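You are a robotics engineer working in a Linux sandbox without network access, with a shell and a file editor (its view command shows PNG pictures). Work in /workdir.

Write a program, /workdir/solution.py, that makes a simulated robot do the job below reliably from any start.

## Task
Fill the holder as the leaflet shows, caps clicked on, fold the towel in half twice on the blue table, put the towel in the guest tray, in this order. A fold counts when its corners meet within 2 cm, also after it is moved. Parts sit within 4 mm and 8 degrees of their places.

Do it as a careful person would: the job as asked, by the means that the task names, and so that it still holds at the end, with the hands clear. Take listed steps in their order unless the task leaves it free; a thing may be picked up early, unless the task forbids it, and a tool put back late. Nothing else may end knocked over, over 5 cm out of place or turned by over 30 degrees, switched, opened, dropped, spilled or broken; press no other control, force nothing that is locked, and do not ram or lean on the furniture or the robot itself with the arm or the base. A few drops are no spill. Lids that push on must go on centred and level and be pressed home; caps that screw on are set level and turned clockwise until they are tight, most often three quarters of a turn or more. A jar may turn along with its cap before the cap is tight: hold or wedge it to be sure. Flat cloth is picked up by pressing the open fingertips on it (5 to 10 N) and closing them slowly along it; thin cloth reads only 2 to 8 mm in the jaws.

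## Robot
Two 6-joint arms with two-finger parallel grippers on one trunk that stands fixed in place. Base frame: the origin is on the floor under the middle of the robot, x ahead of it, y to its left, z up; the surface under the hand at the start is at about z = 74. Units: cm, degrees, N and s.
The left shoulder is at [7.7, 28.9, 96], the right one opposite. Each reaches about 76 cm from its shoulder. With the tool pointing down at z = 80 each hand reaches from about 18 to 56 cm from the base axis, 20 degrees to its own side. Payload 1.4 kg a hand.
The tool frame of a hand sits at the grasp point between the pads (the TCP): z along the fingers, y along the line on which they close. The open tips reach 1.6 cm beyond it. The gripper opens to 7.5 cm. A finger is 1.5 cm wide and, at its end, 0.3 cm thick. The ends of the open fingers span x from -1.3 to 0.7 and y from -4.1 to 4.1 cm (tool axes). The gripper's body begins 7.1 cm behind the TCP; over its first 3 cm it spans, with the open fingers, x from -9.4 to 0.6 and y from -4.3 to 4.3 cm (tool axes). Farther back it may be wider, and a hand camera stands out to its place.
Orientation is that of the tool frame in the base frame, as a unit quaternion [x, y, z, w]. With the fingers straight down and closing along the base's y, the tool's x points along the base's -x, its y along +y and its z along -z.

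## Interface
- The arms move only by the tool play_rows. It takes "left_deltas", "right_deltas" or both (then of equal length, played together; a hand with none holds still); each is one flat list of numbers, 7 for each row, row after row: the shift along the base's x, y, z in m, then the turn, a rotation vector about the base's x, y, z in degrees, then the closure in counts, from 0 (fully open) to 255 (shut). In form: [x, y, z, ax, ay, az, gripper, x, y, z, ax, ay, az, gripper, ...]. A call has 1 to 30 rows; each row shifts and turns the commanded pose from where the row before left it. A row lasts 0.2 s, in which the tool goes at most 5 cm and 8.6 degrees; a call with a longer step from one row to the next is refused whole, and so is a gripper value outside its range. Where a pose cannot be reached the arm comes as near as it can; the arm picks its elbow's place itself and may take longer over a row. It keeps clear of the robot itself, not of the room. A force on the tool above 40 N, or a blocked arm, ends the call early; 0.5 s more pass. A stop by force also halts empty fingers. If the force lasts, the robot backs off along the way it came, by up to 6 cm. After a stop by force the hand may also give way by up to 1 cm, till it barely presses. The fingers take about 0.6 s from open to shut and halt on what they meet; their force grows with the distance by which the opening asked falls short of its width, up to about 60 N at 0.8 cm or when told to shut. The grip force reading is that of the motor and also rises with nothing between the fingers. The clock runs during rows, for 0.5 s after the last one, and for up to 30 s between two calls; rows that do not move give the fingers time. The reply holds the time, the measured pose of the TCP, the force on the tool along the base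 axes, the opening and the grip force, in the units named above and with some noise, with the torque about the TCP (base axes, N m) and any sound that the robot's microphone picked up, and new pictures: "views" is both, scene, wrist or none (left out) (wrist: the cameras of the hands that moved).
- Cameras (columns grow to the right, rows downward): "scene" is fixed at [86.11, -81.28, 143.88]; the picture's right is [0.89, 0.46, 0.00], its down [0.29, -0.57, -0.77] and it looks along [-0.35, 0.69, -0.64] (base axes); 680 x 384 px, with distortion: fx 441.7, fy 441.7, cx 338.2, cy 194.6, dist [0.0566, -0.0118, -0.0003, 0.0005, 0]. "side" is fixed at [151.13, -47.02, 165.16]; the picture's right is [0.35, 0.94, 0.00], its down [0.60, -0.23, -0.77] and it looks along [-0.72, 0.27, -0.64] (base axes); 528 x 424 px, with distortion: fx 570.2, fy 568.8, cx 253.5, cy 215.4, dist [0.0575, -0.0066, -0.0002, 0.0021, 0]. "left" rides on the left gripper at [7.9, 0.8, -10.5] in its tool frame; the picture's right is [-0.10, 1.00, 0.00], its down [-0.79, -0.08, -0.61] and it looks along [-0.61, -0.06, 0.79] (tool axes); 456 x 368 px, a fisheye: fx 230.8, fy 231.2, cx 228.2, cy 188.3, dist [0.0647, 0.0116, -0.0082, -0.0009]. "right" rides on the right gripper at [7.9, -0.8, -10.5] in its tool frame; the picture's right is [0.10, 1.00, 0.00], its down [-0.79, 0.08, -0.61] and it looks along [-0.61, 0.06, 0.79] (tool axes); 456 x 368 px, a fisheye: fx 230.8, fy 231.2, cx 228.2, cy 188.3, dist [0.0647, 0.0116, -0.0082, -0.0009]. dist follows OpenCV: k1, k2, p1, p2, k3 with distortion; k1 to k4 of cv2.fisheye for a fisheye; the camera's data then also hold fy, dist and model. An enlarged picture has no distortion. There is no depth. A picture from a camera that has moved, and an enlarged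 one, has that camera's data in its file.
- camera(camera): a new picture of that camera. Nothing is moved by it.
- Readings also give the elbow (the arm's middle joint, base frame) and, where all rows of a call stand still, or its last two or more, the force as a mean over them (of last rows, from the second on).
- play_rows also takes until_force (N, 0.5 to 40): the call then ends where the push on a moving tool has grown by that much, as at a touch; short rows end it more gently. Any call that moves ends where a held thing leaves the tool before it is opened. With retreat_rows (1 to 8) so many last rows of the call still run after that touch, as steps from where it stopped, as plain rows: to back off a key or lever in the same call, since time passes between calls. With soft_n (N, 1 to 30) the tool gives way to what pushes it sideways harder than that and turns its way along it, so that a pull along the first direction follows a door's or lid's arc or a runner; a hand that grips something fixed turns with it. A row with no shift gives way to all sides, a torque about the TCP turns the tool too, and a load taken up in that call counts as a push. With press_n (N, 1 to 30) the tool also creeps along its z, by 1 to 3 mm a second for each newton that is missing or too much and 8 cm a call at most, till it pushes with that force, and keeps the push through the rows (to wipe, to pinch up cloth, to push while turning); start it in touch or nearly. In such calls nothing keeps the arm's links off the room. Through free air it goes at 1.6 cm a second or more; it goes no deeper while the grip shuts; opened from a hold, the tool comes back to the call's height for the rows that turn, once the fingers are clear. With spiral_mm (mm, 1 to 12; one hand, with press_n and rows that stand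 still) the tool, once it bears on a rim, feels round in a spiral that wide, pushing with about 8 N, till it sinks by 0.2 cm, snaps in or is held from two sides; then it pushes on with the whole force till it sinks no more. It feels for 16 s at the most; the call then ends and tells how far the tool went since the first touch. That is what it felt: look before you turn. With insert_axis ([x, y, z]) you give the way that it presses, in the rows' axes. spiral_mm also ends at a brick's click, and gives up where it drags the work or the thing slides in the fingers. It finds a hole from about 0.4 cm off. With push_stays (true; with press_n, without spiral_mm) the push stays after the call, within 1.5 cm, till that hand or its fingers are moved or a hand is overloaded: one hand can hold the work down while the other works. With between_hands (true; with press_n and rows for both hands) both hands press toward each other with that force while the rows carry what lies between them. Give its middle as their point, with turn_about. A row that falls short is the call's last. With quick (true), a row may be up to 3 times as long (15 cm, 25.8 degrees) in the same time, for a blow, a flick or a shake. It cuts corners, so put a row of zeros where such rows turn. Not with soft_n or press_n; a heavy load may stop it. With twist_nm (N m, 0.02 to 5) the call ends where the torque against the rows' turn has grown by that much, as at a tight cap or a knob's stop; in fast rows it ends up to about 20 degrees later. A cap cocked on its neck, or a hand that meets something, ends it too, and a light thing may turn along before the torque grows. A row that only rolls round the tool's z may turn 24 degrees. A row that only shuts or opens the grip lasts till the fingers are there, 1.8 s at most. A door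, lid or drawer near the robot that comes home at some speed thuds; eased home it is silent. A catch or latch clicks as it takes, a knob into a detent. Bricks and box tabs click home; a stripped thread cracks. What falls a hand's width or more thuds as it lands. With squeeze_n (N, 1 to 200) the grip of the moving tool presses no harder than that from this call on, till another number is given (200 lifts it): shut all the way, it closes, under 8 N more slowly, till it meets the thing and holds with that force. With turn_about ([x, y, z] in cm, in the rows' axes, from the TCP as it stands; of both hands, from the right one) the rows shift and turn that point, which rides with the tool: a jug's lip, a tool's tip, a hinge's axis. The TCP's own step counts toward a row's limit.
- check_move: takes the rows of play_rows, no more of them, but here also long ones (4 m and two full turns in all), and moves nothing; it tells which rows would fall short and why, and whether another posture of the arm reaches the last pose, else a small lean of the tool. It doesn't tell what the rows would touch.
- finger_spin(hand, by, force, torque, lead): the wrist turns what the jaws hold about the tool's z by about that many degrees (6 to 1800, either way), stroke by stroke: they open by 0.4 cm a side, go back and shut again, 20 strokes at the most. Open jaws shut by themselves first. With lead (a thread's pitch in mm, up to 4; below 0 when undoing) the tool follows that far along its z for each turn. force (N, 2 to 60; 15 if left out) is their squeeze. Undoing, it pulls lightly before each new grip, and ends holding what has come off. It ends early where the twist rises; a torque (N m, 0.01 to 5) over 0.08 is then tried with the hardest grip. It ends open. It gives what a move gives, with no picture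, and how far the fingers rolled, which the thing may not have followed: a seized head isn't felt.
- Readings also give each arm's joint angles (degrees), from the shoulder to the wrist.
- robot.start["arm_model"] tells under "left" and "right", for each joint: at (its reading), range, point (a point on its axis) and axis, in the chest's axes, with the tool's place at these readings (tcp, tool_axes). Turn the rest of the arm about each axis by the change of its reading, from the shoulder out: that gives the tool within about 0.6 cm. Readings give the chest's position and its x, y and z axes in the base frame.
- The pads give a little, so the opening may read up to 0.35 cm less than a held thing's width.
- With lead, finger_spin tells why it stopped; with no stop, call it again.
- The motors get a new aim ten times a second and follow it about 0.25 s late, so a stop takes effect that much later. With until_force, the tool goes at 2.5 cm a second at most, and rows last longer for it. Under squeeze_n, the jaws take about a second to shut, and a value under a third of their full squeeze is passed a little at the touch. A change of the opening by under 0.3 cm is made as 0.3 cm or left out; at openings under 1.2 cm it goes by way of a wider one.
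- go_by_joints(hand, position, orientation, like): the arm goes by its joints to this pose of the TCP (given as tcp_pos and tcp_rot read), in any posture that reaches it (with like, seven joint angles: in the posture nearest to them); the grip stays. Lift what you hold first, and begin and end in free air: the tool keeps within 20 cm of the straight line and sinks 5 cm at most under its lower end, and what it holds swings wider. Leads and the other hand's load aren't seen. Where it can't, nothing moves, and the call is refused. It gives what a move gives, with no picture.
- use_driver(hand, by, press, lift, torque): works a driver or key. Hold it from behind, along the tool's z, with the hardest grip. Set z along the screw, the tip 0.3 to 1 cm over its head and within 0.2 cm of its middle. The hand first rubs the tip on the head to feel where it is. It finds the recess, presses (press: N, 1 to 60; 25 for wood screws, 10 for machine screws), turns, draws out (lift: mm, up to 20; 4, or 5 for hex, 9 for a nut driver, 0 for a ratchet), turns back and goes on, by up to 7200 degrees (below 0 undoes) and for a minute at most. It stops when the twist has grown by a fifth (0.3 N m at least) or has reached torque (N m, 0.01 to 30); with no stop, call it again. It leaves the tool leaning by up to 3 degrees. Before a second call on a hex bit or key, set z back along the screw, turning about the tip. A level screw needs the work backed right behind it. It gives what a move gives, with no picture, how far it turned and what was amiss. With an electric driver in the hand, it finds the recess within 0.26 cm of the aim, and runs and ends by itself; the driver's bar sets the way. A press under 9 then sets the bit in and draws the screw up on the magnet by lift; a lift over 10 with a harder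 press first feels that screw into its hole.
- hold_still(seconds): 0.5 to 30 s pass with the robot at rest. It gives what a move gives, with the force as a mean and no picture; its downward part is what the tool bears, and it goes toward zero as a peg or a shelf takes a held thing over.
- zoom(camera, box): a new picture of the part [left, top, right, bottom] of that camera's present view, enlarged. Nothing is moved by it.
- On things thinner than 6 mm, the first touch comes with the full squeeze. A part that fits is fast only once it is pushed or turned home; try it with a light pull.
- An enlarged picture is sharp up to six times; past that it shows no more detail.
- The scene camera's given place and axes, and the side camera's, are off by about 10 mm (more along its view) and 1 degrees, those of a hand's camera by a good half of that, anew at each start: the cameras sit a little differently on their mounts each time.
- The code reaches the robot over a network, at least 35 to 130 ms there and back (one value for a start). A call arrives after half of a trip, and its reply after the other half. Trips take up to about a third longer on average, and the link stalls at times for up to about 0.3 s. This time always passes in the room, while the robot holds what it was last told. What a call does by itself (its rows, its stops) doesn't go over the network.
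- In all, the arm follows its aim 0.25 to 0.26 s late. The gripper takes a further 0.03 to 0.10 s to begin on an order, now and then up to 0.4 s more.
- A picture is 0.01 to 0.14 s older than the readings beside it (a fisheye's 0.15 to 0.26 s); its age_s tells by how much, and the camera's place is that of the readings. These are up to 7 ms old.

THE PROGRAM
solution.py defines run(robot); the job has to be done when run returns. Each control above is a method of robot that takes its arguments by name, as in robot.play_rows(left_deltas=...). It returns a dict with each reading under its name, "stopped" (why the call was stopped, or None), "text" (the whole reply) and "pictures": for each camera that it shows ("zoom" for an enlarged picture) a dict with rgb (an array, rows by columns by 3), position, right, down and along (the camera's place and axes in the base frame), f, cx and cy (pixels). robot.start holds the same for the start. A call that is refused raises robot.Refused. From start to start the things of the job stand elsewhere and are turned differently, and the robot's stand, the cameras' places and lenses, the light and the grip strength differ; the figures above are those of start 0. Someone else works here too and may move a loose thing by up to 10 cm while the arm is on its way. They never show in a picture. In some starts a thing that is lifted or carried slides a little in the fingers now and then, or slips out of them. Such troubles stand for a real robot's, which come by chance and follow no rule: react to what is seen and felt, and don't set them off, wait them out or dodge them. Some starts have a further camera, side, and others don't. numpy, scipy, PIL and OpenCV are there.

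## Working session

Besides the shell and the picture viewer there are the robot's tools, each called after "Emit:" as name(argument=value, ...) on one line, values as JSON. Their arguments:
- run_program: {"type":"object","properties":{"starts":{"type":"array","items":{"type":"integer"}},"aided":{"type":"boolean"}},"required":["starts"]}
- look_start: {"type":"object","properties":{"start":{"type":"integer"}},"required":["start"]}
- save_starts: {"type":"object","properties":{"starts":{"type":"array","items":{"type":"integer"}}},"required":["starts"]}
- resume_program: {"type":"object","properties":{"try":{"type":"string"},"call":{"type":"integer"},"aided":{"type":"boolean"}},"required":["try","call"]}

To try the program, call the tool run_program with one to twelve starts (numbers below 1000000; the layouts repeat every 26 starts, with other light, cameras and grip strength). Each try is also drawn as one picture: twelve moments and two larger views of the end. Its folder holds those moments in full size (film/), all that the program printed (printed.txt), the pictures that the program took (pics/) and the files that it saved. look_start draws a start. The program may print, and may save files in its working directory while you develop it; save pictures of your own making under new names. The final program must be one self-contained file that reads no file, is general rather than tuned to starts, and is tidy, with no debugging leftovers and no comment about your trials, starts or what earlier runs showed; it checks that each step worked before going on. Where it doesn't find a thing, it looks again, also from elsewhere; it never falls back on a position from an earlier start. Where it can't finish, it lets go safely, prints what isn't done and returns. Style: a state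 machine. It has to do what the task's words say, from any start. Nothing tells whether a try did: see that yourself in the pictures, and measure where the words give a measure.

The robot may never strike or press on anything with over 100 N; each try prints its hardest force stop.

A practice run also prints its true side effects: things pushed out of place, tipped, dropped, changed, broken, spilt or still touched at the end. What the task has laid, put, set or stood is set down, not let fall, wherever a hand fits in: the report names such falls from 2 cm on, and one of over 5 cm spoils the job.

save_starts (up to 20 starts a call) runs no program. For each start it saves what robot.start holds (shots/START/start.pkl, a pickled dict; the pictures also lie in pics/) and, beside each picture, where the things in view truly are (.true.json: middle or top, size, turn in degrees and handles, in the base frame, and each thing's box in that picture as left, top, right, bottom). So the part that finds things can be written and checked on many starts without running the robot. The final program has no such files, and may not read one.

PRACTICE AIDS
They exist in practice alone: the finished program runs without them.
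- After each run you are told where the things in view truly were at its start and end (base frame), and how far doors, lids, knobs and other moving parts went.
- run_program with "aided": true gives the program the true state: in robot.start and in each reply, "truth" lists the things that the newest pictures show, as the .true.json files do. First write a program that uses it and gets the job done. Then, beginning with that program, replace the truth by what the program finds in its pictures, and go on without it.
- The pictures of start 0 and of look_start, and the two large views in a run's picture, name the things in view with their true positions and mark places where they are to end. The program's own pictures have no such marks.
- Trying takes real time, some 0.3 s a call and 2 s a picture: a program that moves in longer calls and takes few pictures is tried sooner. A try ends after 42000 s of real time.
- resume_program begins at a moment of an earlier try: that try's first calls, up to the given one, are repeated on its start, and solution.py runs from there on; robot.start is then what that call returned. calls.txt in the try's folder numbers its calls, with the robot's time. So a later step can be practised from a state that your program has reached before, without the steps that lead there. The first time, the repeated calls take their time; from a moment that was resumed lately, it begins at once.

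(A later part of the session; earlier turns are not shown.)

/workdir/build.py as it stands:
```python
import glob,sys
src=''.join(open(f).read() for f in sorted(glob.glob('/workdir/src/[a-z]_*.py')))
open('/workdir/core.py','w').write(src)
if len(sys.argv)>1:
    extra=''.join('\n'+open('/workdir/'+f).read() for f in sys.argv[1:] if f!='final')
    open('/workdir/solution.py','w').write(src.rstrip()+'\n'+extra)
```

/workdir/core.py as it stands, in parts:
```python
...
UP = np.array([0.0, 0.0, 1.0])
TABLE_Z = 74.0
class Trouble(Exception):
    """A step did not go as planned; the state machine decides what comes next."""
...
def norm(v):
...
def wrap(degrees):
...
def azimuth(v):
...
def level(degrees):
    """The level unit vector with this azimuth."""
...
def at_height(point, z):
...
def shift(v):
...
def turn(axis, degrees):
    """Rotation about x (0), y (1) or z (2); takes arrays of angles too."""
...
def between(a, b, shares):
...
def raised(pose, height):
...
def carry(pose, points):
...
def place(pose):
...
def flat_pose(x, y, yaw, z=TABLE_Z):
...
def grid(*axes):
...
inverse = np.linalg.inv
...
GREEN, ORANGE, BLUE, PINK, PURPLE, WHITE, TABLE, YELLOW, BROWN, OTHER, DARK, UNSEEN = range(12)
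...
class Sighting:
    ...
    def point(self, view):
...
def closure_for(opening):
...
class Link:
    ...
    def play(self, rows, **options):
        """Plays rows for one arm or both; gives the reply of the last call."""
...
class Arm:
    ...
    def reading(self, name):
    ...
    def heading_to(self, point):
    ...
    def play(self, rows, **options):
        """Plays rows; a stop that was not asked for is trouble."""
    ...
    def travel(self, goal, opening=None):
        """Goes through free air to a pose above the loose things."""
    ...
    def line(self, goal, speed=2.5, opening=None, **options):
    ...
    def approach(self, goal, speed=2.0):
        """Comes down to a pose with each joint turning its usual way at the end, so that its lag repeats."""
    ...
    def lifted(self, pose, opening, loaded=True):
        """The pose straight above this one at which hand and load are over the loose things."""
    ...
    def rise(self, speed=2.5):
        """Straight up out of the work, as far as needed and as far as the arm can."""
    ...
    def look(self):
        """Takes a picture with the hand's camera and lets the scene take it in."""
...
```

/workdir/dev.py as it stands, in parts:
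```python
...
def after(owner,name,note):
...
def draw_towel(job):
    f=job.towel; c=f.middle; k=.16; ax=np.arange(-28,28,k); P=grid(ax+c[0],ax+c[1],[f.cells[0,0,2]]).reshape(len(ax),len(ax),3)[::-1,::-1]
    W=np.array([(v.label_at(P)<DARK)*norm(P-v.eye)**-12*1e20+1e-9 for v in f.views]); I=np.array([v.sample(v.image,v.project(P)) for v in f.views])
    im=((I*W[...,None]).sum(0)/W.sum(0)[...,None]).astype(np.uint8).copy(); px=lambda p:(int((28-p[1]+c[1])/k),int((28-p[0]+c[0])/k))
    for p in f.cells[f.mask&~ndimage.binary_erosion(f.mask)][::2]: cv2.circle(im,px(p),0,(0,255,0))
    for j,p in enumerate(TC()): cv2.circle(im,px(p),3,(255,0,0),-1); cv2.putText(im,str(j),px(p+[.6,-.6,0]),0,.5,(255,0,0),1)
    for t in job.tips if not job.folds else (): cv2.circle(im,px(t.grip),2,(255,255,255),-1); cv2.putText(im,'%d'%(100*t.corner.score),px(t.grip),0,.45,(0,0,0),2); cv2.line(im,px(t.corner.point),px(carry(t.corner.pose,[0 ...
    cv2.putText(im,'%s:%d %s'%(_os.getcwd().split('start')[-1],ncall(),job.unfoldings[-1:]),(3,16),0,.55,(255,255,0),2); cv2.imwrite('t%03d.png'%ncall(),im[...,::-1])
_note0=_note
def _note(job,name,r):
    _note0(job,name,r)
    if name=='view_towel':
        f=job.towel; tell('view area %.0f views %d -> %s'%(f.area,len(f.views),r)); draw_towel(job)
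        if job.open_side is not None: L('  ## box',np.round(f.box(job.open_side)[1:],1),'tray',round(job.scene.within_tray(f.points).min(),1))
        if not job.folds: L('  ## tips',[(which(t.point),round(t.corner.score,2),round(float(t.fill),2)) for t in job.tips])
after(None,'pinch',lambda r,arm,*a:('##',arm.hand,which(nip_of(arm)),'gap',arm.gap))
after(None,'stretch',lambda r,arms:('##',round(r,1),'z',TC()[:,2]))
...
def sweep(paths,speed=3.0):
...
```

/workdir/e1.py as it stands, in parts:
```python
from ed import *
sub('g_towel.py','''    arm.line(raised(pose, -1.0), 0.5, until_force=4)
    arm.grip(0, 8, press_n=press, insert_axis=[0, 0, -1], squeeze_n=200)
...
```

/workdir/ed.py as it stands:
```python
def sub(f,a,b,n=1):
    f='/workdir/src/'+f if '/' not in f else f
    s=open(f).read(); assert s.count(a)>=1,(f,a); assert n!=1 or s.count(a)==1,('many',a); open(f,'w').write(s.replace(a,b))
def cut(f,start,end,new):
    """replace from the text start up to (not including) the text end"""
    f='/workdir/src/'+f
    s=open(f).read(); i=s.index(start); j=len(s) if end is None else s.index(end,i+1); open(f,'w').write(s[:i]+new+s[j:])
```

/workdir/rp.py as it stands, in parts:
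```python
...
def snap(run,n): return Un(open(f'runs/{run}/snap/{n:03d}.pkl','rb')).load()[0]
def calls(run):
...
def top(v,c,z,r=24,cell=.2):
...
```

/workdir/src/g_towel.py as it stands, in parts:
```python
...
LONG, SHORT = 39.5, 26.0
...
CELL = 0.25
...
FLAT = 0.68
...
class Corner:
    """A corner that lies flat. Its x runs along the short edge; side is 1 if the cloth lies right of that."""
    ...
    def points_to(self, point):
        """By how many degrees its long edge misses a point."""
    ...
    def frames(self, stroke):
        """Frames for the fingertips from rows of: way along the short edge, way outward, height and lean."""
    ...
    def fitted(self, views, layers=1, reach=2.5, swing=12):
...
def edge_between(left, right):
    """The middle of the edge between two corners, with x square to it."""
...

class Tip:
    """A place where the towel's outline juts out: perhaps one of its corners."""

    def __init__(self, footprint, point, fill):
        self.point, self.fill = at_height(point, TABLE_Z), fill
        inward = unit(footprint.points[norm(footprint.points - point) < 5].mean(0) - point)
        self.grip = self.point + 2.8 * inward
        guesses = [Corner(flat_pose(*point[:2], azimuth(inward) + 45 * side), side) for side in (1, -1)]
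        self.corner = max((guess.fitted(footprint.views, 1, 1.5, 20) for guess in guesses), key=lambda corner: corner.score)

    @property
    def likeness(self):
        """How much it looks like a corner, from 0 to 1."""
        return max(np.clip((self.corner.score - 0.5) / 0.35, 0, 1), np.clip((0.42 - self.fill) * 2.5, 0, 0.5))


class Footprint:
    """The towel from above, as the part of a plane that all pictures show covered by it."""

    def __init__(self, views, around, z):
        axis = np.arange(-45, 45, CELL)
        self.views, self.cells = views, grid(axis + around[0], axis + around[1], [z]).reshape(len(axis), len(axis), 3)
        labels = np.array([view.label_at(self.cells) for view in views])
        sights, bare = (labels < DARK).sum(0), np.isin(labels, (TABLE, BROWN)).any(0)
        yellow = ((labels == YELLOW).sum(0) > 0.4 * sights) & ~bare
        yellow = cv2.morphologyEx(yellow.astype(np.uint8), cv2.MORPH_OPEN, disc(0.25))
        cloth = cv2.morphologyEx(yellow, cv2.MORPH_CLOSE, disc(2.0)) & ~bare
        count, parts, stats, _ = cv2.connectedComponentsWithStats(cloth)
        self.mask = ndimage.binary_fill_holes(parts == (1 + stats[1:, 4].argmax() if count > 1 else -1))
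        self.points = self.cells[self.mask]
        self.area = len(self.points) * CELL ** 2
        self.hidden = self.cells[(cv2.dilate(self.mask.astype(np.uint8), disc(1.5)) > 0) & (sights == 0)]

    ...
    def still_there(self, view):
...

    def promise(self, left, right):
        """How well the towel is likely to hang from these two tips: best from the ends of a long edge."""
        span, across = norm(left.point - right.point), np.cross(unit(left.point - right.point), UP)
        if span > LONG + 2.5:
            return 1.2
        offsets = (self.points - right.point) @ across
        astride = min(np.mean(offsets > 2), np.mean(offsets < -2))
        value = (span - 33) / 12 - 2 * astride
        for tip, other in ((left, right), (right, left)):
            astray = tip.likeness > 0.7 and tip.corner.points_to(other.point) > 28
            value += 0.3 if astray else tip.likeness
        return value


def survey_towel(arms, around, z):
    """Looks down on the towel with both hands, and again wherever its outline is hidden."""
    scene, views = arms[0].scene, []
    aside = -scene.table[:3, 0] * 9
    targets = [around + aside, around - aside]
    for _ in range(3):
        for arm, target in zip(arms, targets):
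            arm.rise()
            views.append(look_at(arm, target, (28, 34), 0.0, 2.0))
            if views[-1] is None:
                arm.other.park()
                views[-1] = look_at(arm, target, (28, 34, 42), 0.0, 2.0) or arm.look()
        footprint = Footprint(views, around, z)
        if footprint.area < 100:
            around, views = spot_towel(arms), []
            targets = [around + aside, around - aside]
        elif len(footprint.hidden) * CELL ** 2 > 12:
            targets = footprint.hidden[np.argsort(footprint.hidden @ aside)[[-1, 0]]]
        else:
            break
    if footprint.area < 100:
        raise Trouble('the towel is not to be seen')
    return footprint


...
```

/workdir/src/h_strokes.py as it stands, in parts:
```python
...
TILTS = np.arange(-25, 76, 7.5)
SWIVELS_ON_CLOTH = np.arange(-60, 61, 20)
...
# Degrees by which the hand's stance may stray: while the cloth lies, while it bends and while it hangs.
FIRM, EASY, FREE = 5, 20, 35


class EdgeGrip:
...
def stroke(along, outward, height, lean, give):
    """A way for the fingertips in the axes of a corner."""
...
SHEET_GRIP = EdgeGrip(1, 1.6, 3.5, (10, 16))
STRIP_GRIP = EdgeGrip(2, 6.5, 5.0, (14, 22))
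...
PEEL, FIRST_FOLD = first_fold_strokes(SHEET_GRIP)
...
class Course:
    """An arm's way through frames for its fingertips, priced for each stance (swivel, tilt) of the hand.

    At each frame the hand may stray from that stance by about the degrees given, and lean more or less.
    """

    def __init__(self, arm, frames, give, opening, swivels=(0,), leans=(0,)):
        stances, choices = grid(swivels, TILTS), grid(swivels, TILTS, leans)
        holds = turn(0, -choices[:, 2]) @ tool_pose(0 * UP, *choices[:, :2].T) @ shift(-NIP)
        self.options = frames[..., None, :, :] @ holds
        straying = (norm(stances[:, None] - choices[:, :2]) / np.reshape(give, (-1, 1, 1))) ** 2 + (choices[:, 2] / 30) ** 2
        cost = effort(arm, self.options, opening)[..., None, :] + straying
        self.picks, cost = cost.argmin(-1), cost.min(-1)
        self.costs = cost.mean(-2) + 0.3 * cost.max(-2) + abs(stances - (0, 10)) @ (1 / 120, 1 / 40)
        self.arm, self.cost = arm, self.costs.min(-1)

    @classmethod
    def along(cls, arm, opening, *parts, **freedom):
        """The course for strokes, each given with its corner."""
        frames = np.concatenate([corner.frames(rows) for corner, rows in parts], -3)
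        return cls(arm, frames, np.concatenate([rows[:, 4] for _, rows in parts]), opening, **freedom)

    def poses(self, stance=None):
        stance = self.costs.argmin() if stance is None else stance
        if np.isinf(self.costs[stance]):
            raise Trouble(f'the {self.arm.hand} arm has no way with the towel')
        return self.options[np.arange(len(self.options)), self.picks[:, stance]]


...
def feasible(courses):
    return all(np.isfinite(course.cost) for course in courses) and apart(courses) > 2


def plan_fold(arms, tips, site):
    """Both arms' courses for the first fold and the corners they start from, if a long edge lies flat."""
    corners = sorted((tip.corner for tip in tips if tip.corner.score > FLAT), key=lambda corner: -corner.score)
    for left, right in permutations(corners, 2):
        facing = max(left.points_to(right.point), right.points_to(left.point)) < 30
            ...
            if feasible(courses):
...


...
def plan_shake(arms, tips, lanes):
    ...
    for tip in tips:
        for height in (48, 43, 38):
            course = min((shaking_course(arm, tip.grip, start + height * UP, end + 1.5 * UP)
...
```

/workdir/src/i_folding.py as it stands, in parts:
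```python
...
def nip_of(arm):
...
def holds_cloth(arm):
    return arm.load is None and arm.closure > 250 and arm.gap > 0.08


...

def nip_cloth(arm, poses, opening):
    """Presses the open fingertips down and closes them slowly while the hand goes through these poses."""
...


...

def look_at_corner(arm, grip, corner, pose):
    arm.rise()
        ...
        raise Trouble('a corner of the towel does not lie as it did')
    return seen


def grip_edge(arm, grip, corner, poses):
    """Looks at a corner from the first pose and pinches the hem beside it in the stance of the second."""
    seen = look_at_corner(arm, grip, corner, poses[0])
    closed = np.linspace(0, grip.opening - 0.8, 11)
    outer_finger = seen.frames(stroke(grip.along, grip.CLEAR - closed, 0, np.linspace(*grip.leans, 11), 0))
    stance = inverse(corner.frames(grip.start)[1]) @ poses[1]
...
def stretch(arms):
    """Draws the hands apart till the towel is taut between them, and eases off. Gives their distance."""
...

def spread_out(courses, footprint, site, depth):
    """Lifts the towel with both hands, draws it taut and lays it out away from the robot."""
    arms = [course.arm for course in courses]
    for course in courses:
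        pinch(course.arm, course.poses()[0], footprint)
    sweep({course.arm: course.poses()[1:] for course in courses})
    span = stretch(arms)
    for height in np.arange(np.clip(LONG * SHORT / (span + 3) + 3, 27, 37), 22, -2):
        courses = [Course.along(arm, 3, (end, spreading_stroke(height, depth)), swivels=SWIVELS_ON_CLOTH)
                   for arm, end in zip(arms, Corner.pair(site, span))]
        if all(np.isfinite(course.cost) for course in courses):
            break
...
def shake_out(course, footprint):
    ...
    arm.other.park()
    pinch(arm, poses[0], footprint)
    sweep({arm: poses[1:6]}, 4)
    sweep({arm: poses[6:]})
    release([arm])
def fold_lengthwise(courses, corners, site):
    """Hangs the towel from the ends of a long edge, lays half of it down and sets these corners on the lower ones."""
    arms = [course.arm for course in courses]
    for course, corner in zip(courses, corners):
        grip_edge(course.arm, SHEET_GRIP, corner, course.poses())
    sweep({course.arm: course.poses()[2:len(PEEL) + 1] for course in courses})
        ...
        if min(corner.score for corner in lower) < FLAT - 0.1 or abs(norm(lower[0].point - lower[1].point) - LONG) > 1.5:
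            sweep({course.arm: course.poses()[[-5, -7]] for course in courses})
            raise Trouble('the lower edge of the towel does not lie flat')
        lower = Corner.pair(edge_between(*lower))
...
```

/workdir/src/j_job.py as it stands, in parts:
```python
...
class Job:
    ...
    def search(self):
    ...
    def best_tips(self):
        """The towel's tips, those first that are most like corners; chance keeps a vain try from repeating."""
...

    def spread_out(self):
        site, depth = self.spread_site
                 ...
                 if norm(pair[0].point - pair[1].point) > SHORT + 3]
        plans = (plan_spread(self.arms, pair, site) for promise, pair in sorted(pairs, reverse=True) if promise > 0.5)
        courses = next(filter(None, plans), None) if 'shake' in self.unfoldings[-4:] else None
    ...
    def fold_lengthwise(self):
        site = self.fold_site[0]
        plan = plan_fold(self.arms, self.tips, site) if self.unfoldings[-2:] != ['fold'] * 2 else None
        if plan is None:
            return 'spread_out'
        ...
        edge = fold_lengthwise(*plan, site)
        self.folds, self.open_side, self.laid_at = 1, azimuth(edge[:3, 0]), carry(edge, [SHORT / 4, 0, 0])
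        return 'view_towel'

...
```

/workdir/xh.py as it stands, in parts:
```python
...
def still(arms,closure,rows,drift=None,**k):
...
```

Emit:
run_program(starts=[29], aided=true)

```text
start 29: the program ran to its end; ended at 253 s after 146 calls; force stops 0; side effects: none; picture: runs/054_start29/film.png
truly, at the start (base frame, cm): mini shampoo bottle middle [51.7, 18.0, 77.6], turned 176.0 degrees; mini hair oil bottle middle [76.4, 18.5, 77.6], turned 27.0 degrees; mini body wash bottle middle [32.2, 11.8, 77.6], turned 161.0 degrees; mini lotion bottle middle [62.8, 14.0, 77.6], turned -108.0 degrees; talc shaker middle [52.3, 7.5, 77.3], turned 70.0 degrees; bottle cap middle [45.7, 26.6, 74.8], turned -64.0 degrees; bottle cap middle [54.1, 23.5, 74.8], turned 90.0 degrees; bottle cap middle [52.6, 38.8, 74.8], turned -158.0 degrees; bottle cap middle [46.7, 10.9, 74.8], turned 67.0 degrees; towel middle [46.9, -14.5, 76.3], its own corners [[43.2, -5.2, 74.3], [43.0, -18.4, 74.3], [44.2, -27.9, 74.3], [49.9, -3.7, 74.3]], 26% lying open; blue table top [64.0, -7.0, 74.0], turned -90.0 degrees; tray top [48.1, -42.3, 74.5], turned -119.0 degrees; guest tray middle [48.1, -42.3, 75.4], turned -119.0 degrees; bottle holder middle [62.5, -7.0, 75.2], turned -90.0 degrees
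truly, at the end (base frame, cm): mini shampoo bottle middle [51.7, 18.0, 77.6], turned 176.0 degrees; mini hair oil bottle middle [76.4, 18.5, 77.6], turned 27.0 degrees; mini body wash bottle middle [32.2, 11.8, 77.6], turned 161.0 degrees; mini lotion bottle middle [62.8, 14.0, 77.6], turned -108.0 degrees; talc shaker middle [52.3, 7.5, 77.3], turned 70.0 degrees; bottle cap middle [45.7, 26.6, 74.8], turned -64.0 degrees; bottle cap middle [54.1, 23.5, 74.8], turned 90.0 degrees; bottle cap middle [52.6, 38.8, 74.8], turned -158.0 degrees; bottle cap middle [46.7, 10.9, 74.8], turned 67.0 degrees; towel middle [46.9, -14.5, 76.3], its own corners [[43.2, -5.2, 74.3], [43.0, -18.4, 74.3], [44.2, -27.9, 74.3], [49.9, -3.7, 74.3]], 26% lying open; blue table top [64.0, -7.0, 74.0], turned -90.0 degrees; tray top [48.1, -42.3, 74.5], turned -119.0 degrees; guest tray middle [48.1, -42.3, 75.4], turned -119.0 degrees; bottle holder middle [62.5, -7.0, 75.2], turned -90.0 degrees
None A  z75.48 F6 > 1.2s 0.00/46 z75.46 F7 |  z75.47 F5 > 1.0s 0.00/46 z75.45 F6 |  z75.46 F8 > 1.0s 0.00/42 z75.45 F6 |  z75.48 F6 > 1.2s 0.00/46 z75.45 F3 |  z75.46 F6 > 1.2s 0.00/46 z75.46 F6 |  z75.46 F6 > 1.2s 0.00/46 z75.45 F5
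None B  z75.46 F6 > 1.0s 0.00/42 z75.47 F5 |  z75.45 F6 > 1.2s 0.00/45 z75.45 F6 |  z75.47 F5 > 1.2s 0.00/45 z75.46 F4 |  z75.48 F6 > 1.2s 0.00/46 z75.45 F6 |  z75.47 F7 > 1.2s 0.00/46 z75.46 F6 |  z75.46 F5 > 1.2s 0.00/46 z75.45 F7
None L  z75.45 F7 > 1.5s 0.00/46 z75.49 F4 |  z75.46 F7 > 1.0s 0.00/46 z75.47 F4 |  z75.44 F7 > 0.9s 0.00/46 z75.46 F4 |  z75.45 F6 > 0.9s 0.00/46 z75.48 F1 |  z75.45 F7 > 0.9s 0.00/46 z75.48 F3 |  z75.47 F6 > 1.0s 0.00/46 z75.49 F3
200 A  z75.47 F6 > 1.2s 0.00/46 z75.45 F6 |  z75.47 F5 > 1.2s 0.00/46 z75.44 F8 |  z75.46 F7 > 1.2s 0.00/46 z75.43 F5 |  z75.47 F7 > 1.0s 0.00/46 z75.46 F4 |  z75.48 F6 > 1.2s 0.00/46 z75.45 F6 |  z75.46 F6 > 1.0s 0.00/46 z75.46 F6
200 B  z75.46 F3 > 1.2s 0.00/41 z75.44 F6 |  z75.44 F6 > 1.2s 0.00/46 z75.44 F6 |  z75.48 F5 > 1.1s 0.00/46 z75.46 F7 |  z75.47 F5 > 1.1s 0.00/45 z75.45 F5 |  z75.46 F8 > 1.1s 0.00/44 z75.46 F6 |  z75.45 F6 > 1.2s 0.00/42 z75.47 F6
200 L  z75.48 F4 > 1.0s 0.00/43 z75.49 F4 |  z75.44 F8 > 0.9s 0.00/43 z75.48 F6 |  z75.44 F7 > 1.5s 0.00/42 z75.48 F2 |  z75.46 F6 > 1.0s 0.00/46 z75.49 F4 |  z75.48 F7 > 1.0s 0.00/44 z75.49 F4 |  z75.47 F7 > 1.0s 0.00/46 z75.49 F5
```

```bash
cd /workdir && python - <<'E'
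import pickle,glob,numpy as np
for f in sorted(glob.glob('runs/0[2-5]*/calls.pkl')):
    if int(f[5:8])<26: continue
    try: C=pickle.load(open(f,'rb'))
    except Exception as e: continue
    C=[c for c in C if c[0]=='play_rows']
    for i,(c,k,r) in enumerate(C):
        if i<2: continue
        for h in('left','right'):
            d=k.get(h+'_deltas')
            if d and len(d)==14 and d[6]==255 and not any(d[:6]) and 'press_n' in C[i-1][1] and r[h+'_finger_force']<42 and r[h+'_finger_gap']>0:
                print(f[5:8],h,['%s%.2f/%.0f z%.0f'%('*'*(h+'_deltas' in x[1]),x[2][h+'_finger_gap'],x[2][h+'_finger_force'],x[2][h+'_tcp_pos'][2]) for x in C[i-1:i+5]], (C[i-1][2]['stopped'] or '')[:50])
E
```

```text
028 left ['*0.24/28 z78', '*0.24/28 z78', '*0.24/28 z118', '*0.24/28 z76', '*2.94/0 z76', '*2.94/0 z83'] 
030 right ['*0.39/41 z76', '*0.39/41 z76', '0.39/41 z76', '0.39/41 z76', '0.39/40 z76', '0.39/40 z76'] 
033 right ['*0.81/27 z76', '*0.81/28 z76', '*0.78/27 z77'] 
042 left ['*0.87/38 z76', '*0.87/38 z76', '*0.84/36 z84', '*0.84/37 z78', '*2.97/0 z78', '*2.97/1 z78'] 
044 left ['*0.75/14 z76', '*0.63/31 z76', '*0.60/30 z88', '*0.60/30 z78', '*3.00/0 z78', '*3.00/0 z79'] 
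045 left ['*0.75/14 z76', '*0.63/31 z76', '*0.60/30 z78', '*3.00/0 z78', '*3.03/0 z79', '*3.03/0 z84'] 
046 left ['*0.75/13 z76', '*0.66/22 z76', '*0.66/21 z78', '*2.94/0 z78', '*2.97/0 z79', '*2.97/0 z84'] 
046 right ['*1.14/40 z76', '*1.14/40 z76', '*1.14/39 z95', '*1.08/36 z93', '*1.08/36 z86', '*1.08/36 z77'] 
047 left ['*0.81/9 z76', '*0.81/9 z76', '*0.78/7 z78', '*2.97/0 z78', '*2.97/0 z79', '*2.97/0 z84'] 
048 left ['*0.75/14 z76', '*0.63/31 z76', '*0.60/30 z78', '*3.00/0 z78', '*3.03/0 z79', '*3.03/0 z84'] 
048 right ['*1.14/37 z77', '*1.14/36 z77', '*1.02/60 z97'] 
049 left ['*0.75/14 z76', '*0.66/22 z76', '*0.66/21 z78', '*3.00/0 z78', '*3.03/0 z79', '*3.03/0 z84'] 
050 left ['*0.42/42 z76', '*0.42/42 z76', '0.42/42 z76', '0.42/42 z76', '0.42/42 z76', '0.42/42 z76'] 
050 right ['*0.42/8 z76', '*0.42/8 z76', '*0.39/7 z80', '*0.39/8 z76', '*3.00/0 z76', '*3.03/0 z84'] 
050 right ['*0.48/15 z76', '*0.48/14 z76', '*0.45/14 z80', '*0.45/14 z77', '*3.00/0 z76', '*3.00/0 z84'] 
051 right ['*0.87/0 z76', '*0.27/9 z76', '*0.27/9 z103', '*0.27/9 z88', '*0.27/9 z80', '*0.27/9 z77'] stopped in row 10 (right hand): the held thing lef
052 right ['*0.69/7 z76', '*0.66/8 z76', '*0.36/60 z122', '*0.36/61 z78', '*2.97/0 z78', '*2.97/0 z84'] 
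052 left ['*0.66/4 z76', '*0.30/14 z76', '*0.30/13 z122', '*0.09/0 z98', '*0.09/0 z79', '*3.54/0 z79'] 
```

```bash
cd /workdir
python - <<'E'
from ed import *
cut('g_towel.py','class Tip:','class Footprint:','''class Tip:
    """A place where the towel's outline juts out: perhaps one of its corners."""

    def __init__(self, footprint, point, fill):
        self.point, self.fill = at_height(point, TABLE_Z), fill
        self.outward = azimuth(point - footprint.points[norm(footprint.points - point) < 5].mean(0))
        guesses = [Corner(flat_pose(*point[:2], self.outward - 135 * side), side) for side in (1, -1)]
        self.corner = max((guess.fitted(footprint.views, 1, 1.5, 20) for guess in guesses), key=lambda corner: corner.score)
        self.striped = footprint.stripe(self.corner, np.arange(4.8, 7.6, 0.3)) - footprint.stripe(self.corner, [1.5, 2.5, 3.3])

    @property
    def flat(self):
        return self.corner.score > FLAT and self.striped > 0.6

    @property
    def likeness(self):
        """How much it looks like a corner, from 0 to 1."""
        return 1.0 if self.flat else np.clip((0.4 - self.fill) * 4, 0, 0.6) + 0.2 * max(self.striped, 0)


''')
sub('g_towel.py','''        self.points = self.cells[self.mask]
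''','''        self.white = np.isin(labels, (WHITE, OTHER)).sum(0) > 0.4 * sights
        self.points = self.cells[self.mask]
''')
cut('g_towel.py','    def promise(','def survey_towel','''    def stripe(self, corner, distances):
        """How plainly a white stripe meets a corner's long edge at one of these distances from it."""
        lines = carry(corner.pose, grid(np.arange(-4, 9, CELL), -corner.side * np.asarray(distances), [0]))
        index = tuple(np.round((lines - self.cells[0, 0])[:, :2] / CELL).astype(int).clip(0, len(self.cells) - 1).T)
        cloth, white = (layer[index].reshape(-1, len(distances)) for layer in (self.mask, self.white))
        inward = np.cumsum(cloth, 0) * CELL
        return ((cloth & white & (inward > 0.5) & (inward <= 4.5)).sum(0) * CELL / 4).max()

    def promise(self, *tips):
        """How well the towel is likely to hang from two tips: best from the ends of a long edge that lies on top."""
        span = norm(tips[0].point - tips[1].point)
        value = (min(span, 44) - 38) / 10 + (tips[0].likeness + tips[1].likeness) / 2
        for tip, other in (tips, tips[::-1]):
            if tip.flat and tip.corner.points_to(other.point) < 18 and span < LONG + 1.5:
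                side = tip.corner.side
                edge = Corner(flat_pose(*tip.point[:2], azimuth(other.point - tip.point) + 90 * side), side)
                return value + (1.5 * other.likeness if self.stripe(edge, LONG / 2 + np.arange(-2, 1, 0.4)) > 0.6 else -0.6)
        return value


''')
cut('h_strokes.py','def plan_fold(',None,'''def plan_fold(arms, footprint, tips, site):
    """Both arms' courses for the first fold and the corners they start from, if a long edge lies flat."""
    for pair in permutations([tip for tip in tips if tip.flat], 2):
        left, right = corners = [tip.corner for tip in pair]
        facing = max(left.points_to(right.point), right.points_to(left.point)) < 30
        if left.side > right.side and facing and footprint.promise(*pair) > 2:
            courses = [Course.along(arm, SHEET_GRIP.opening, (corner, PEEL), (end, FIRST_FOLD))
                       for arm, corner, end in zip(arms, corners, Corner.pair(site))]
            if feasible(courses):
                return courses, corners
    return None


def course_from(arm, tip, frames, give):
    """The easiest course that begins with a pinch at a tip of the towel and goes on through these frames."""
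    ways = [(STRIP_GRIP, tip.point - STRIP_GRIP.hem * level(tip.outward), tip.outward + swing, 1 + abs(swing) / 25)
            for swing in (0, -25, 25, -50, 50)]
    if tip.flat:
        ways.append((SHEET_GRIP, place(tip.corner.frames(SHEET_GRIP.start)[1]), tip.corner.heading + 90 * tip.corner.side, 0))
    courses = []
    for grip, nip, outward, price in ways:
        side = 1 if wrap(outward - azimuth(frames[0, :3, 0])) > 0 else -1
        hem = Corner(flat_pose(*nip[:2], outward - 90 * side) @ shift([-grip.along, side * grip.hem, 0]), side)
        pinches = raised(hem.frames(grip.start)[1], np.array([0, 4]))
        course = Course(arm, np.r_[pinches, frames], [FIRM, EASY] + [give] * len(frames), grip.opening + 2, SWIVELS_ON_CLOTH)
        course.grip, course.hem, course.cost = grip, hem, course.cost + price
        courses.append(course)
    return min(courses, key=lambda course: course.cost)


def plan_spread(arms, tips, site):
    """Both arms' courses from a pinch at two tips of the towel to where it hangs over the site."""
    tips = sorted(tips, key=lambda tip: -tip.point @ site[:3, 1])
    middles = raised(between(edge_between(*tips), site @ shift([-5, 0, 0]), [0, 0.1, 0.3, 0.55, 0.8, 1]),
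                     np.array([10, 17, 23, 27, 29, 29]))
    ends = Corner.pair(middles, norm(tips[0].point - tips[1].point) - 8)
    courses = [course_from(arm, tip, end.pose, FREE) for arm, tip, end in zip(arms, tips, ends)]
    return courses if feasible(courses) else None


def shaking_course(arm, tip, start, end):
    """From a pinch up to where the towel hangs free, and down a slope that lays it out."""
    shares = np.array([(0, 0, 0.22), (0.1, 0.1, 0.45), (0.3, 0.3, 0.68), (0.65, 0.65, 0.88), (1, 1, 1)])
    nip = tip.point - 3 * level(tip.outward)
    points = np.r_[nip + (start - nip) * shares, np.linspace(start, end, 7)[1:]]
    return course_from(arm, tip, shift(points) @ turn(2, arm.heading_to(points)), 60)


def plan_shake(arms, tips, lanes):
    """The easiest course that hangs the towel from one of its tips, the first if it can be, and lays it in a lane."""
    for tip in tips:
        for height in (48, 43, 38):
            course = min((shaking_course(arm, tip, start + height * UP, end + 2 * UP)
                          for arm in arms for lane in lanes for start, end in (lane, lane[::-1])), key=lambda course: course.cost)
            if course.cost < DEAR:
                return course
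    raise Trouble('no tip of the towel is within reach')
''')
sub('h_strokes.py','all(np.isfinite(course.cost) for course in courses) and apart','all(course.cost < DEAR for course in courses) and apart')
sub('h_strokes.py','FIRM, EASY, FREE = 5, 20, 35\n','FIRM, EASY, FREE = 5, 20, 35\nDEAR = 10\n')
sub('h_strokes.py','stances, choices = grid(swivels, TILTS), grid','stances, choices = grid([0], TILTS), grid')
sub('h_strokes.py','+ abs(stances - (0, 10)) @ (1 / 120, 1 / 40)','+ abs(TILTS - 10) / 40')
sub('h_strokes.py','''priced for each stance (swivel, tilt) of the hand.

    At each frame the hand may stray from that stance by about the degrees given, and lean more or less.''','''priced for each stance (tilt) of the hand.

    At each frame the hand may tilt and swivel from that stance by about the degrees given, and lean more or less.''')
sub('i_folding.py',"arm.closure > 250 and arm.gap > 0.08","arm.closure > 250 and arm.gap > 0.08 and arm.reading('finger_force') > 1.5")
cut('i_folding.py','def nip_cloth(','def look_at_corner','''def nip_hem(arm, grip, hem, stance):
    """Presses the open fingertips down astride a hem and closes them slowly while the inner one stands still."""
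    closed = np.linspace(0, grip.opening - 0.8, 11)
    outer_finger = hem.frames(stroke(grip.along, grip.CLEAR - closed, 0, np.linspace(*grip.leans, 11), 0))
    poses = outer_finger @ shift(np.outer((closed - grip.opening) / 2, [0, hem.side, 0])) @ stance
    arm.line(raised(poses[0], 4))
    arm.approach(raised(poses[0], 1.5))
    arm.line(poses[0], 0.7)
    press = dict(press_n=6, insert_axis=[0, 0, -1])
    arm.grip(grip.opening, 3, squeeze_n=200, **press)
    rows = arm.rows(poses)
    rows[:, 2], rows[:, 6] = 0, closure_for(grip.opening - closed[1:])
    arm.link.play({arm: rows}, **press)
    arm.link.play({arm: np.c_[np.zeros((2, 6)), [255, 255]]})
    if not holds_cloth(arm):
        arm.grip(grip.opening)
        raise Trouble('the fingers have missed the towel')


def pinch(course, footprint):
    """Takes hold of the tip at which a course begins."""
    arm, grip, pose = course.arm, course.grip, course.poses()[0]
    arm.rise()
    arm.travel(arm.lifted(pose, grip.opening), grip.opening)
    if not footprint.still_there(arm.look()):
        raise Trouble('the towel has been moved')
    nip_hem(arm, grip, course.hem, inverse(course.hem.frames(grip.start)[1]) @ pose)


''')
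cut('i_folding.py','    closed = np.linspace(0, grip.opening - 0.8, 11)\n    outer_finger = seen','    return seen\n\n\ndef release','''    nip_hem(arm, grip, seen, inverse(corner.frames(grip.start)[1]) @ poses[1])
''')
cut('i_folding.py','def spread_out(','    for height in','''def spread_out(courses, footprint, site, depth):
    for course in courses:
        pinch(course, footprint)
    sweep({course.arm: course.poses()[1:] for course in courses})
    lay_out([course.arm for course in courses], site, depth)


def lay_out(arms, site, depth):
    """Draws the hanging towel taut and lays it out away from the robot."""
    span = stretch(arms)
''')
sub('i_folding.py','''    pinch(arm, poses[0], footprint)
    sweep({arm: poses[1:6]}, 4)
    sweep({arm: poses[6:]})''','''    pinch(course, footprint)
    sweep({arm: poses[1:7]}, 4)
    sweep({arm: poses[7:]})''')
sub('i_folding.py','''            sweep({course.arm: course.poses()[[-5, -7]] for course in courses})
            raise Trouble('the lower edge of the towel does not lie flat')''','''            sweep({course.arm: course.poses()[[-5, -7, -8, len(PEEL)]] for course in courses})
            return None''')
sub('i_folding.py','''sets these corners on the lower ones."""''','''sets these corners on the lower ones.

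    Gives the middle of the strip's open side; if the lower edge does not come to lie flat, the towel is left hanging.
    """''')
sub('j_job.py','''        plan = plan_fold(self.arms, self.tips, site) if self.unfoldings[-2:] != ['fold'] * 2 else None
''','''        worth_trying = self.towel.area > 0.6 * LONG * SHORT and self.unfoldings[-3:] != ['fold'] * 3
        plan = plan_fold(self.arms, self.towel, self.best_tips(), site) if worth_trying else None
''')
sub('j_job.py','''        self.folds, self.open_side, self.laid_at = 1, azimuth(edge[:3, 0]), carry(edge, [SHORT / 4, 0, 0])
''','''        if edge is None:
            lay_out(self.arms, *self.spread_site)
            self.laid_at = carry(self.spread_site[0], [SHORT / 2, 0, 0])
        else:
            self.folds, self.open_side, self.laid_at = 1, azimuth(edge[:3, 0]), carry(edge, [SHORT / 4, 0, 0])
''')
sub('j_job.py','sorted(pairs, reverse=True) if promise > 0.5','sorted(pairs, key=lambda rated: -rated[0]) if promise > 0.4')
sub('./dev.py',"after(None,'pinch',lambda r,arm,*a:('##',arm.hand,which(nip_of(arm)),'gap',arm.gap))","after(None,'pinch',lambda r,c,*a:('##',c.arm.hand,'layers',c.grip.layers,'cost %.1f'%c.cost,which(nip_of(c.arm)),'gap',c.arm.gap))")
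sub('./dev.py',"cv2.circle(im,px(t.grip),2,(255,255,255),-1); cv2.putText(im,'%d'%(100*t.corner.score),px(t.grip),0,.45,(0,0,0),2); cv2.line(im,px(t.corner.point),px(carry(t.corner.pose,[0,-4*t.corner.side,0])),(0,255,255))","cv2.line(im,px(t.corner.point),px(carry(t.corner.pose,[0,-4*t.corner.side,0])),(0,255,255),2) if t.flat else cv2.line(im,px(t.point),px(t.point+4*t.likeness*level(t.outward)),(255,255,255),2)")
sub('./dev.py',"round(float(t.fill),2)) for","round(float(t.fill),2),round(t.striped,1)) for")
sub('./dev.py',"(3,16),0,.55","(3,340),0,.55")
E
cat > p12.py <<'E'
from rp import *
import time,re
def states(run):
    out=[]
    for l in open(f'runs/{run}/log.txt'):
        if '## view area' in l: c=np.array(eval(re.search(r'\[\[.*?\]\]',l).group())); out.append([None,c])
        elif l.startswith('==') and out and out[-1][0] is None: out[-1][0]=int(l.split()[3])
    return [o for o in out if o[0]]
def foot(run,n):
    job=snap(run,n); f=job.towel; return job,Footprint(f.views,f.cells[180,180],f.cells[0,0,2])
def which(c,p):
    d=norm((c-p)[:,:2]); return 'c%d'%d.argmin() if d.min()<2 else 'x'
if __name__=='__main__':
  for run in sys.argv[1:]:
    for n,c in states(run):
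        job,f=foot(run,n); T=f.tips()
        print(n,[(which(c,t.point),int(100*t.corner.score),int(100*t.fill),round(t.striped,1)) for t in T])
        P=sorted([(round(f.promise(a,b),1),a,b) for a,b in combinations(T,2) if norm(a.point-b.point)>29],key=lambda p:-p[0])
        t0=time.time(); print('    ',[(p,which(c,a.point),which(c,b.point),[(round(k.cost,1),k.grip.layers) for k in plan_spread(job.arms,(a,b),job.spread_site[0]) or []]) for p,a,b in P],end=' ')
        s,d=job.spread_site; k=plan_shake(job.arms,T,[carry(s, [(d / 2, 24, 0), (d / 2, -24, 0)])]); print('shake %.1f'%k.cost,'%.1fs'%(time.time()-t0))
E
python build.py dev.py && python p12.py 052_start29; du -sh runs/052_start29; df -h . | tail -1
```

```text
253 [('x', 57, 35, 0.4), ('c2', 61, 29, 0.9), ('x', 41, 40, -0.6), ('x', 46, 34, 0.5), ('c3', 57, 30, 0.4), ('x', 74, 28, 1.0)]
     [] shake 2.6 1.0s
267 [('x', 51, 36, 0.6), ('c2', 74, 27, 0.8), ('x', 60, 39, 0.2), ('x', 59, 36, 0.8), ('c3', 50, 29, 0.0), ('x', 68, 28, 0.2)]
     [] shake 2.6 0.9s
289 [('x', 71, 34, 0.9), ('c0', 54, 34, -0.1), ('c3', 80, 34, 1.0), ('c1', 81, 36, 0.2), ('c2', 71, 20, 0.8)]
     [(1.4, 'x', 'c2', [(1.2, 1), (1.3, 1)]), (1.0, 'c0', 'c2', [(1.2, 1), (2.3, 2)]), (0.4, 'c3', 'c2', [(1.2, 1), (1.3, 1)])] shake 1.6 2.6s
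320 [('c0', 93, 31, 1.0), ('c3', 84, 34, 0.9), ('c1', 64, 36, 0.5), ('c2', 69, 22, 0.6), ('x', 66, 41, 1.0)]
     [(1.5, 'c0', 'c2', [(2.3, 2), (1.3, 1)]), (0.3, 'c3', 'c2', [(2.3, 2), (1.5, 1)]), (0.3, 'c2', 'x', [(2.3, 2), (3.5, 2)])] shake 1.6 2.3s
352 [('c0', 90, 30, 1.0), ('c3', 72, 32, 0.8), ('c2', 84, 28, 0.2)]
     [(1.4, 'c0', 'c2', [(2.2, 2), (1.3, 1)]), (0.6, 'c3', 'c2', [(2.3, 2), (1.9, 1)])] shake 1.6 1.9s
365 [('c0', 88, 33, 1.0), ('c3', 77, 28, 0.4), ('c2', 80, 28, 0.1)]
     [(1.3, 'c0', 'c2', [(2.2, 2), (1.3, 1)]), (0.4, 'c3', 'c2', [(2.3, 2), (4.7, 2)])] shake 1.6 1.9s
382 [('c0', 97, 31, 1.0), ('c3', 82, 29, 1.0), ('c2', 74, 25, 0.1)]
     [(1.5, 'c3', 'c2', [(2.3, 2), (1.9, 1)]), (1.4, 'c0', 'c2', [(2.2, 2), (1.3, 1)])] shake 1.6 1.9s
405 [('x', 77, 34, 0.1), ('x', 62, 33, 0.1), ('c2', 59, 29, 0.1), ('c3', 56, 35, 0.4), ('x', 68, 40, 0.7), ('c0', 81, 31, 0.5)]
     [(-0.3, 'x', 'c0', [(2.3, 2), (2.4, 2)]), (-0.4, 'x', 'c0', [(2.3, 2), (2.3, 2)])] shake 2.6 1.7s
419 [('x', 69, 34, 0.4), ('x', 60, 35, -0.2), ('c2', 51, 31, -0.5), ('x', 44, 38, 0.4), ('c0', 76, 30, 0.5)]
     [(-0.3, 'x', 'c0', [(2.3, 2), (2.3, 2)]), (-0.3, 'x', 'c0', [(2.3, 2), (2.4, 2)])] shake 2.6 1.7s
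432 [('x', 53, 41, 0.7), ('x', 74, 36, -0.2), ('x', 66, 33, -0.4), ('c2', 68, 30, 0.2), ('c3', 64, 38, 0.1), ('x', 74, 41, 0.7), ('c0', 80, 31, 0.2)]
     [(-0.3, 'x', 'c0', [(2.3, 2), (2.4, 2)]), (-0.4, 'x', 'c0', [(2.3, 2), (2.3, 2)])] shake 2.6 1.7s
446 [('x', 62, 35, 0.4), ('x', 61, 35, 0.6), ('c2', 57, 30, 0.3), ('x', 46, 35, 0.6), ('c0', 75, 31, 0.5)]
     [(-0.1, 'x', 'c0', [(2.3, 2), (2.4, 2)]), (-0.2, 'x', 'c0', [(2.3, 2), (2.3, 2)])] shake 2.6 1.7s
459 [('x', 75, 34, -0.1), ('x', 66, 33, -0.4), ('c2', 68, 30, 0.1), ('c3', 64, 30, 0.9), ('c0', 76, 31, 0.4), ('x', 45, 40, 0.2)]
     [(-0.0, 'x', 'c0', [(2.3, 2), (2.4, 2)]), (-0.2, 'x', 'c0', [(2.3, 2), (2.3, 2)]), (-0.4, 'c2', 'c0', [(2.3, 2), (4.7, 2)])] shake 2.6 2.0s
334M	runs/052_start29
/dev/vda        252G  2.6G   79G   4% /
```

```bash
cd /workdir && python - <<'E'
from ed import *
cut('g_towel.py','    def stripe(','    def promise(','''    def stripe(self, corner, distance):
        """How plainly a white stripe meets a corner's long edge at about this distance from it."""
        aside = np.arange(-4, 4.1, 0.4)
        lines = carry(corner.pose, grid(np.arange(-4, 9, CELL), -corner.side * (distance + aside), [0]))
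        index = tuple(np.round((lines - self.cells[0, 0])[:, :2] / CELL).astype(int).clip(0, len(self.cells) - 1).T)
        cloth, white = (layer[index].reshape(-1, len(aside)) for layer in (self.mask, self.white))
        inward = np.cumsum(cloth, 0) * CELL
        whiteness = (cloth & white & (inward > 0.5) & (inward <= 4.5)).sum(0) * CELL / 4
        return whiteness[abs(aside) < 1.7].max() - np.median(whiteness)

''')
sub('g_towel.py','footprint.stripe(self.corner, np.arange(4.8, 7.6, 0.3)) - footprint.stripe(self.corner, [1.5, 2.5, 3.3])','footprint.stripe(self.corner, 6.0)')
sub('g_towel.py','self.stripe(edge, LONG / 2 + np.arange(-2, 1, 0.4))','self.stripe(edge, LONG / 2 - 0.5)')
sub('g_towel.py','self.corner.score > FLAT and self.striped > 0.6','self.corner.score > FLAT and self.striped > 0.6 and self.fill > 0.25')
E
python build.py dev.py && python p12.py 052_start29 | sed -n '5,14p'; rm -r runs/052_start29/snap/{39,4}*
```

```text
289 [('x', 71, 34, 0.9), ('c0', 54, 34, 0.0), ('c3', 80, 34, 1.0), ('c1', 81, 36, 0.2), ('c2', 71, 20, 0.7)]
     [(1.3, 'x', 'c2', [(2.2, 2), (1.3, 1)]), (0.9, 'c0', 'c2', [(2.2, 2), (2.3, 2)]), (0.3, 'c3', 'c2', [(2.2, 2), (1.3, 1)])] shake 1.6 2.4s
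320 [('c0', 93, 31, 1.0), ('c3', 84, 34, 0.9), ('c1', 64, 36, 0.4), ('c2', 69, 22, 0.4), ('x', 66, 41, 1.0)]
     [(1.4, 'c0', 'c2', [(2.3, 2), (1.3, 1)]), (0.3, 'c2', 'x', [(2.3, 2), (3.5, 2)]), (0.2, 'c3', 'c2', [(2.3, 2), (1.5, 1)])] shake 1.6 2.3s
352 [('c0', 90, 30, 1.0), ('c3', 72, 32, 0.8), ('c2', 84, 28, 0.4)]
     [(1.4, 'c0', 'c2', [(2.2, 2), (1.3, 1)]), (0.6, 'c3', 'c2', [(2.3, 2), (1.9, 1)])] shake 1.6 1.9s
365 [('c0', 88, 33, 1.0), ('c3', 77, 28, 0.6), ('c2', 80, 28, 0.2)]
     [(1.3, 'c0', 'c2', [(2.2, 2), (1.3, 1)]), (0.0, 'c3', 'c2', [(2.3, 2), (1.8, 1)])] shake 1.6 1.9s
382 [('c0', 97, 31, 1.0), ('c3', 82, 29, 1.0), ('c2', 74, 25, 0.1)]
     [(1.4, 'c0', 'c2', [(2.2, 2), (1.3, 1)]), (0.1, 'c3', 'c2', [(2.3, 2), (1.9, 1)])] shake 1.6 1.9s
```

Emit:
resume_program(try="023_start29", call=243, aided=true)

```text
start 29: the program ran to its end; ended at 1479 s after 566 calls; force stops 0; side effects: none; picture: runs/055_start29/film.png
truly, at the start (base frame, cm): mini shampoo bottle middle [51.7, 18.0, 77.6], turned 176.0 degrees; mini hair oil bottle middle [76.4, 18.5, 77.6], turned 27.0 degrees; mini body wash bottle middle [32.2, 11.8, 77.6], turned 161.0 degrees; mini lotion bottle middle [62.8, 14.0, 77.6], turned -108.0 degrees; talc shaker middle [52.3, 7.5, 77.3], turned 70.0 degrees; bottle cap middle [45.7, 26.6, 74.8], turned -64.0 degrees; bottle cap middle [54.1, 23.5, 74.8], turned 90.0 degrees; bottle cap middle [52.6, 38.8, 74.8], turned -158.0 degrees; bottle cap middle [46.7, 10.9, 74.8], turned 67.0 degrees; towel middle [46.9, -14.5, 76.3], its own corners [[43.2, -5.2, 74.3], [43.0, -18.4, 74.3], [44.2, -27.9, 74.3], [49.9, -3.7, 74.3]], 26% lying open; blue table top [64.0, -7.0, 74.0], turned -90.0 degrees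; tray top [48.1, -42.3, 74.5], turned -119.0 degrees; guest tray middle [48.1, -42.3, 75.4], turned -119.0 degrees; bottle holder middle [62.5, -7.0, 75.2], turned -90.0 degrees
truly, at the end (base frame, cm): mini shampoo bottle middle [62.5, 4.3, 78.4], turned 166.0 degrees; mini hair oil bottle middle [62.4, -1.3, 78.4], turned 36.0 degrees; mini body wash bottle middle [62.6, -7.1, 78.4], turned 132.0 degrees; mini lotion bottle middle [62.6, -12.6, 78.4], turned -145.0 degrees; talc shaker middle [62.6, -18.3, 78.1], turned 60.0 degrees; bottle cap middle [62.6, -7.1, 81.9], turned -93.0 degrees; bottle cap middle [62.4, -1.3, 81.9], turned 69.0 degrees; bottle cap middle [62.5, 4.3, 81.9], turned 166.0 degrees; bottle cap middle [62.6, -12.6, 81.9], turned 39.0 degrees; towel middle [49.1, -2.8, 74.6], its own corners [[51.6, -26.4, 74.3], [36.0, 9.5, 74.3], [55.3, 20.4, 75.6], [37.1, -14.3, 74.5]], 60% lying open; blue table top [64.0, -7.0, 74.0], turned -90.0 degrees; tray top [48.1, -42.3, 74.5], turned -119.0 degrees; bottle holder middle [62.5, -7.0, 75.2], turned -90.0 degrees; leaflet middle [78.0, -17.2, 87.3], turned -87.0 degrees; guest tray middle [48.1, -42.3, 75.4], turned -119.0 degrees
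['the hands stopped: stopped in row 8 (right hand): the held thing left the tool; the commanded pose is now the measured one', 'the left arm cannot reach that pose', 'the fingers have missed the towel'] ['talc', 'body wash+', 'lotion+', 'shampoo+', 'hair oil+']
```

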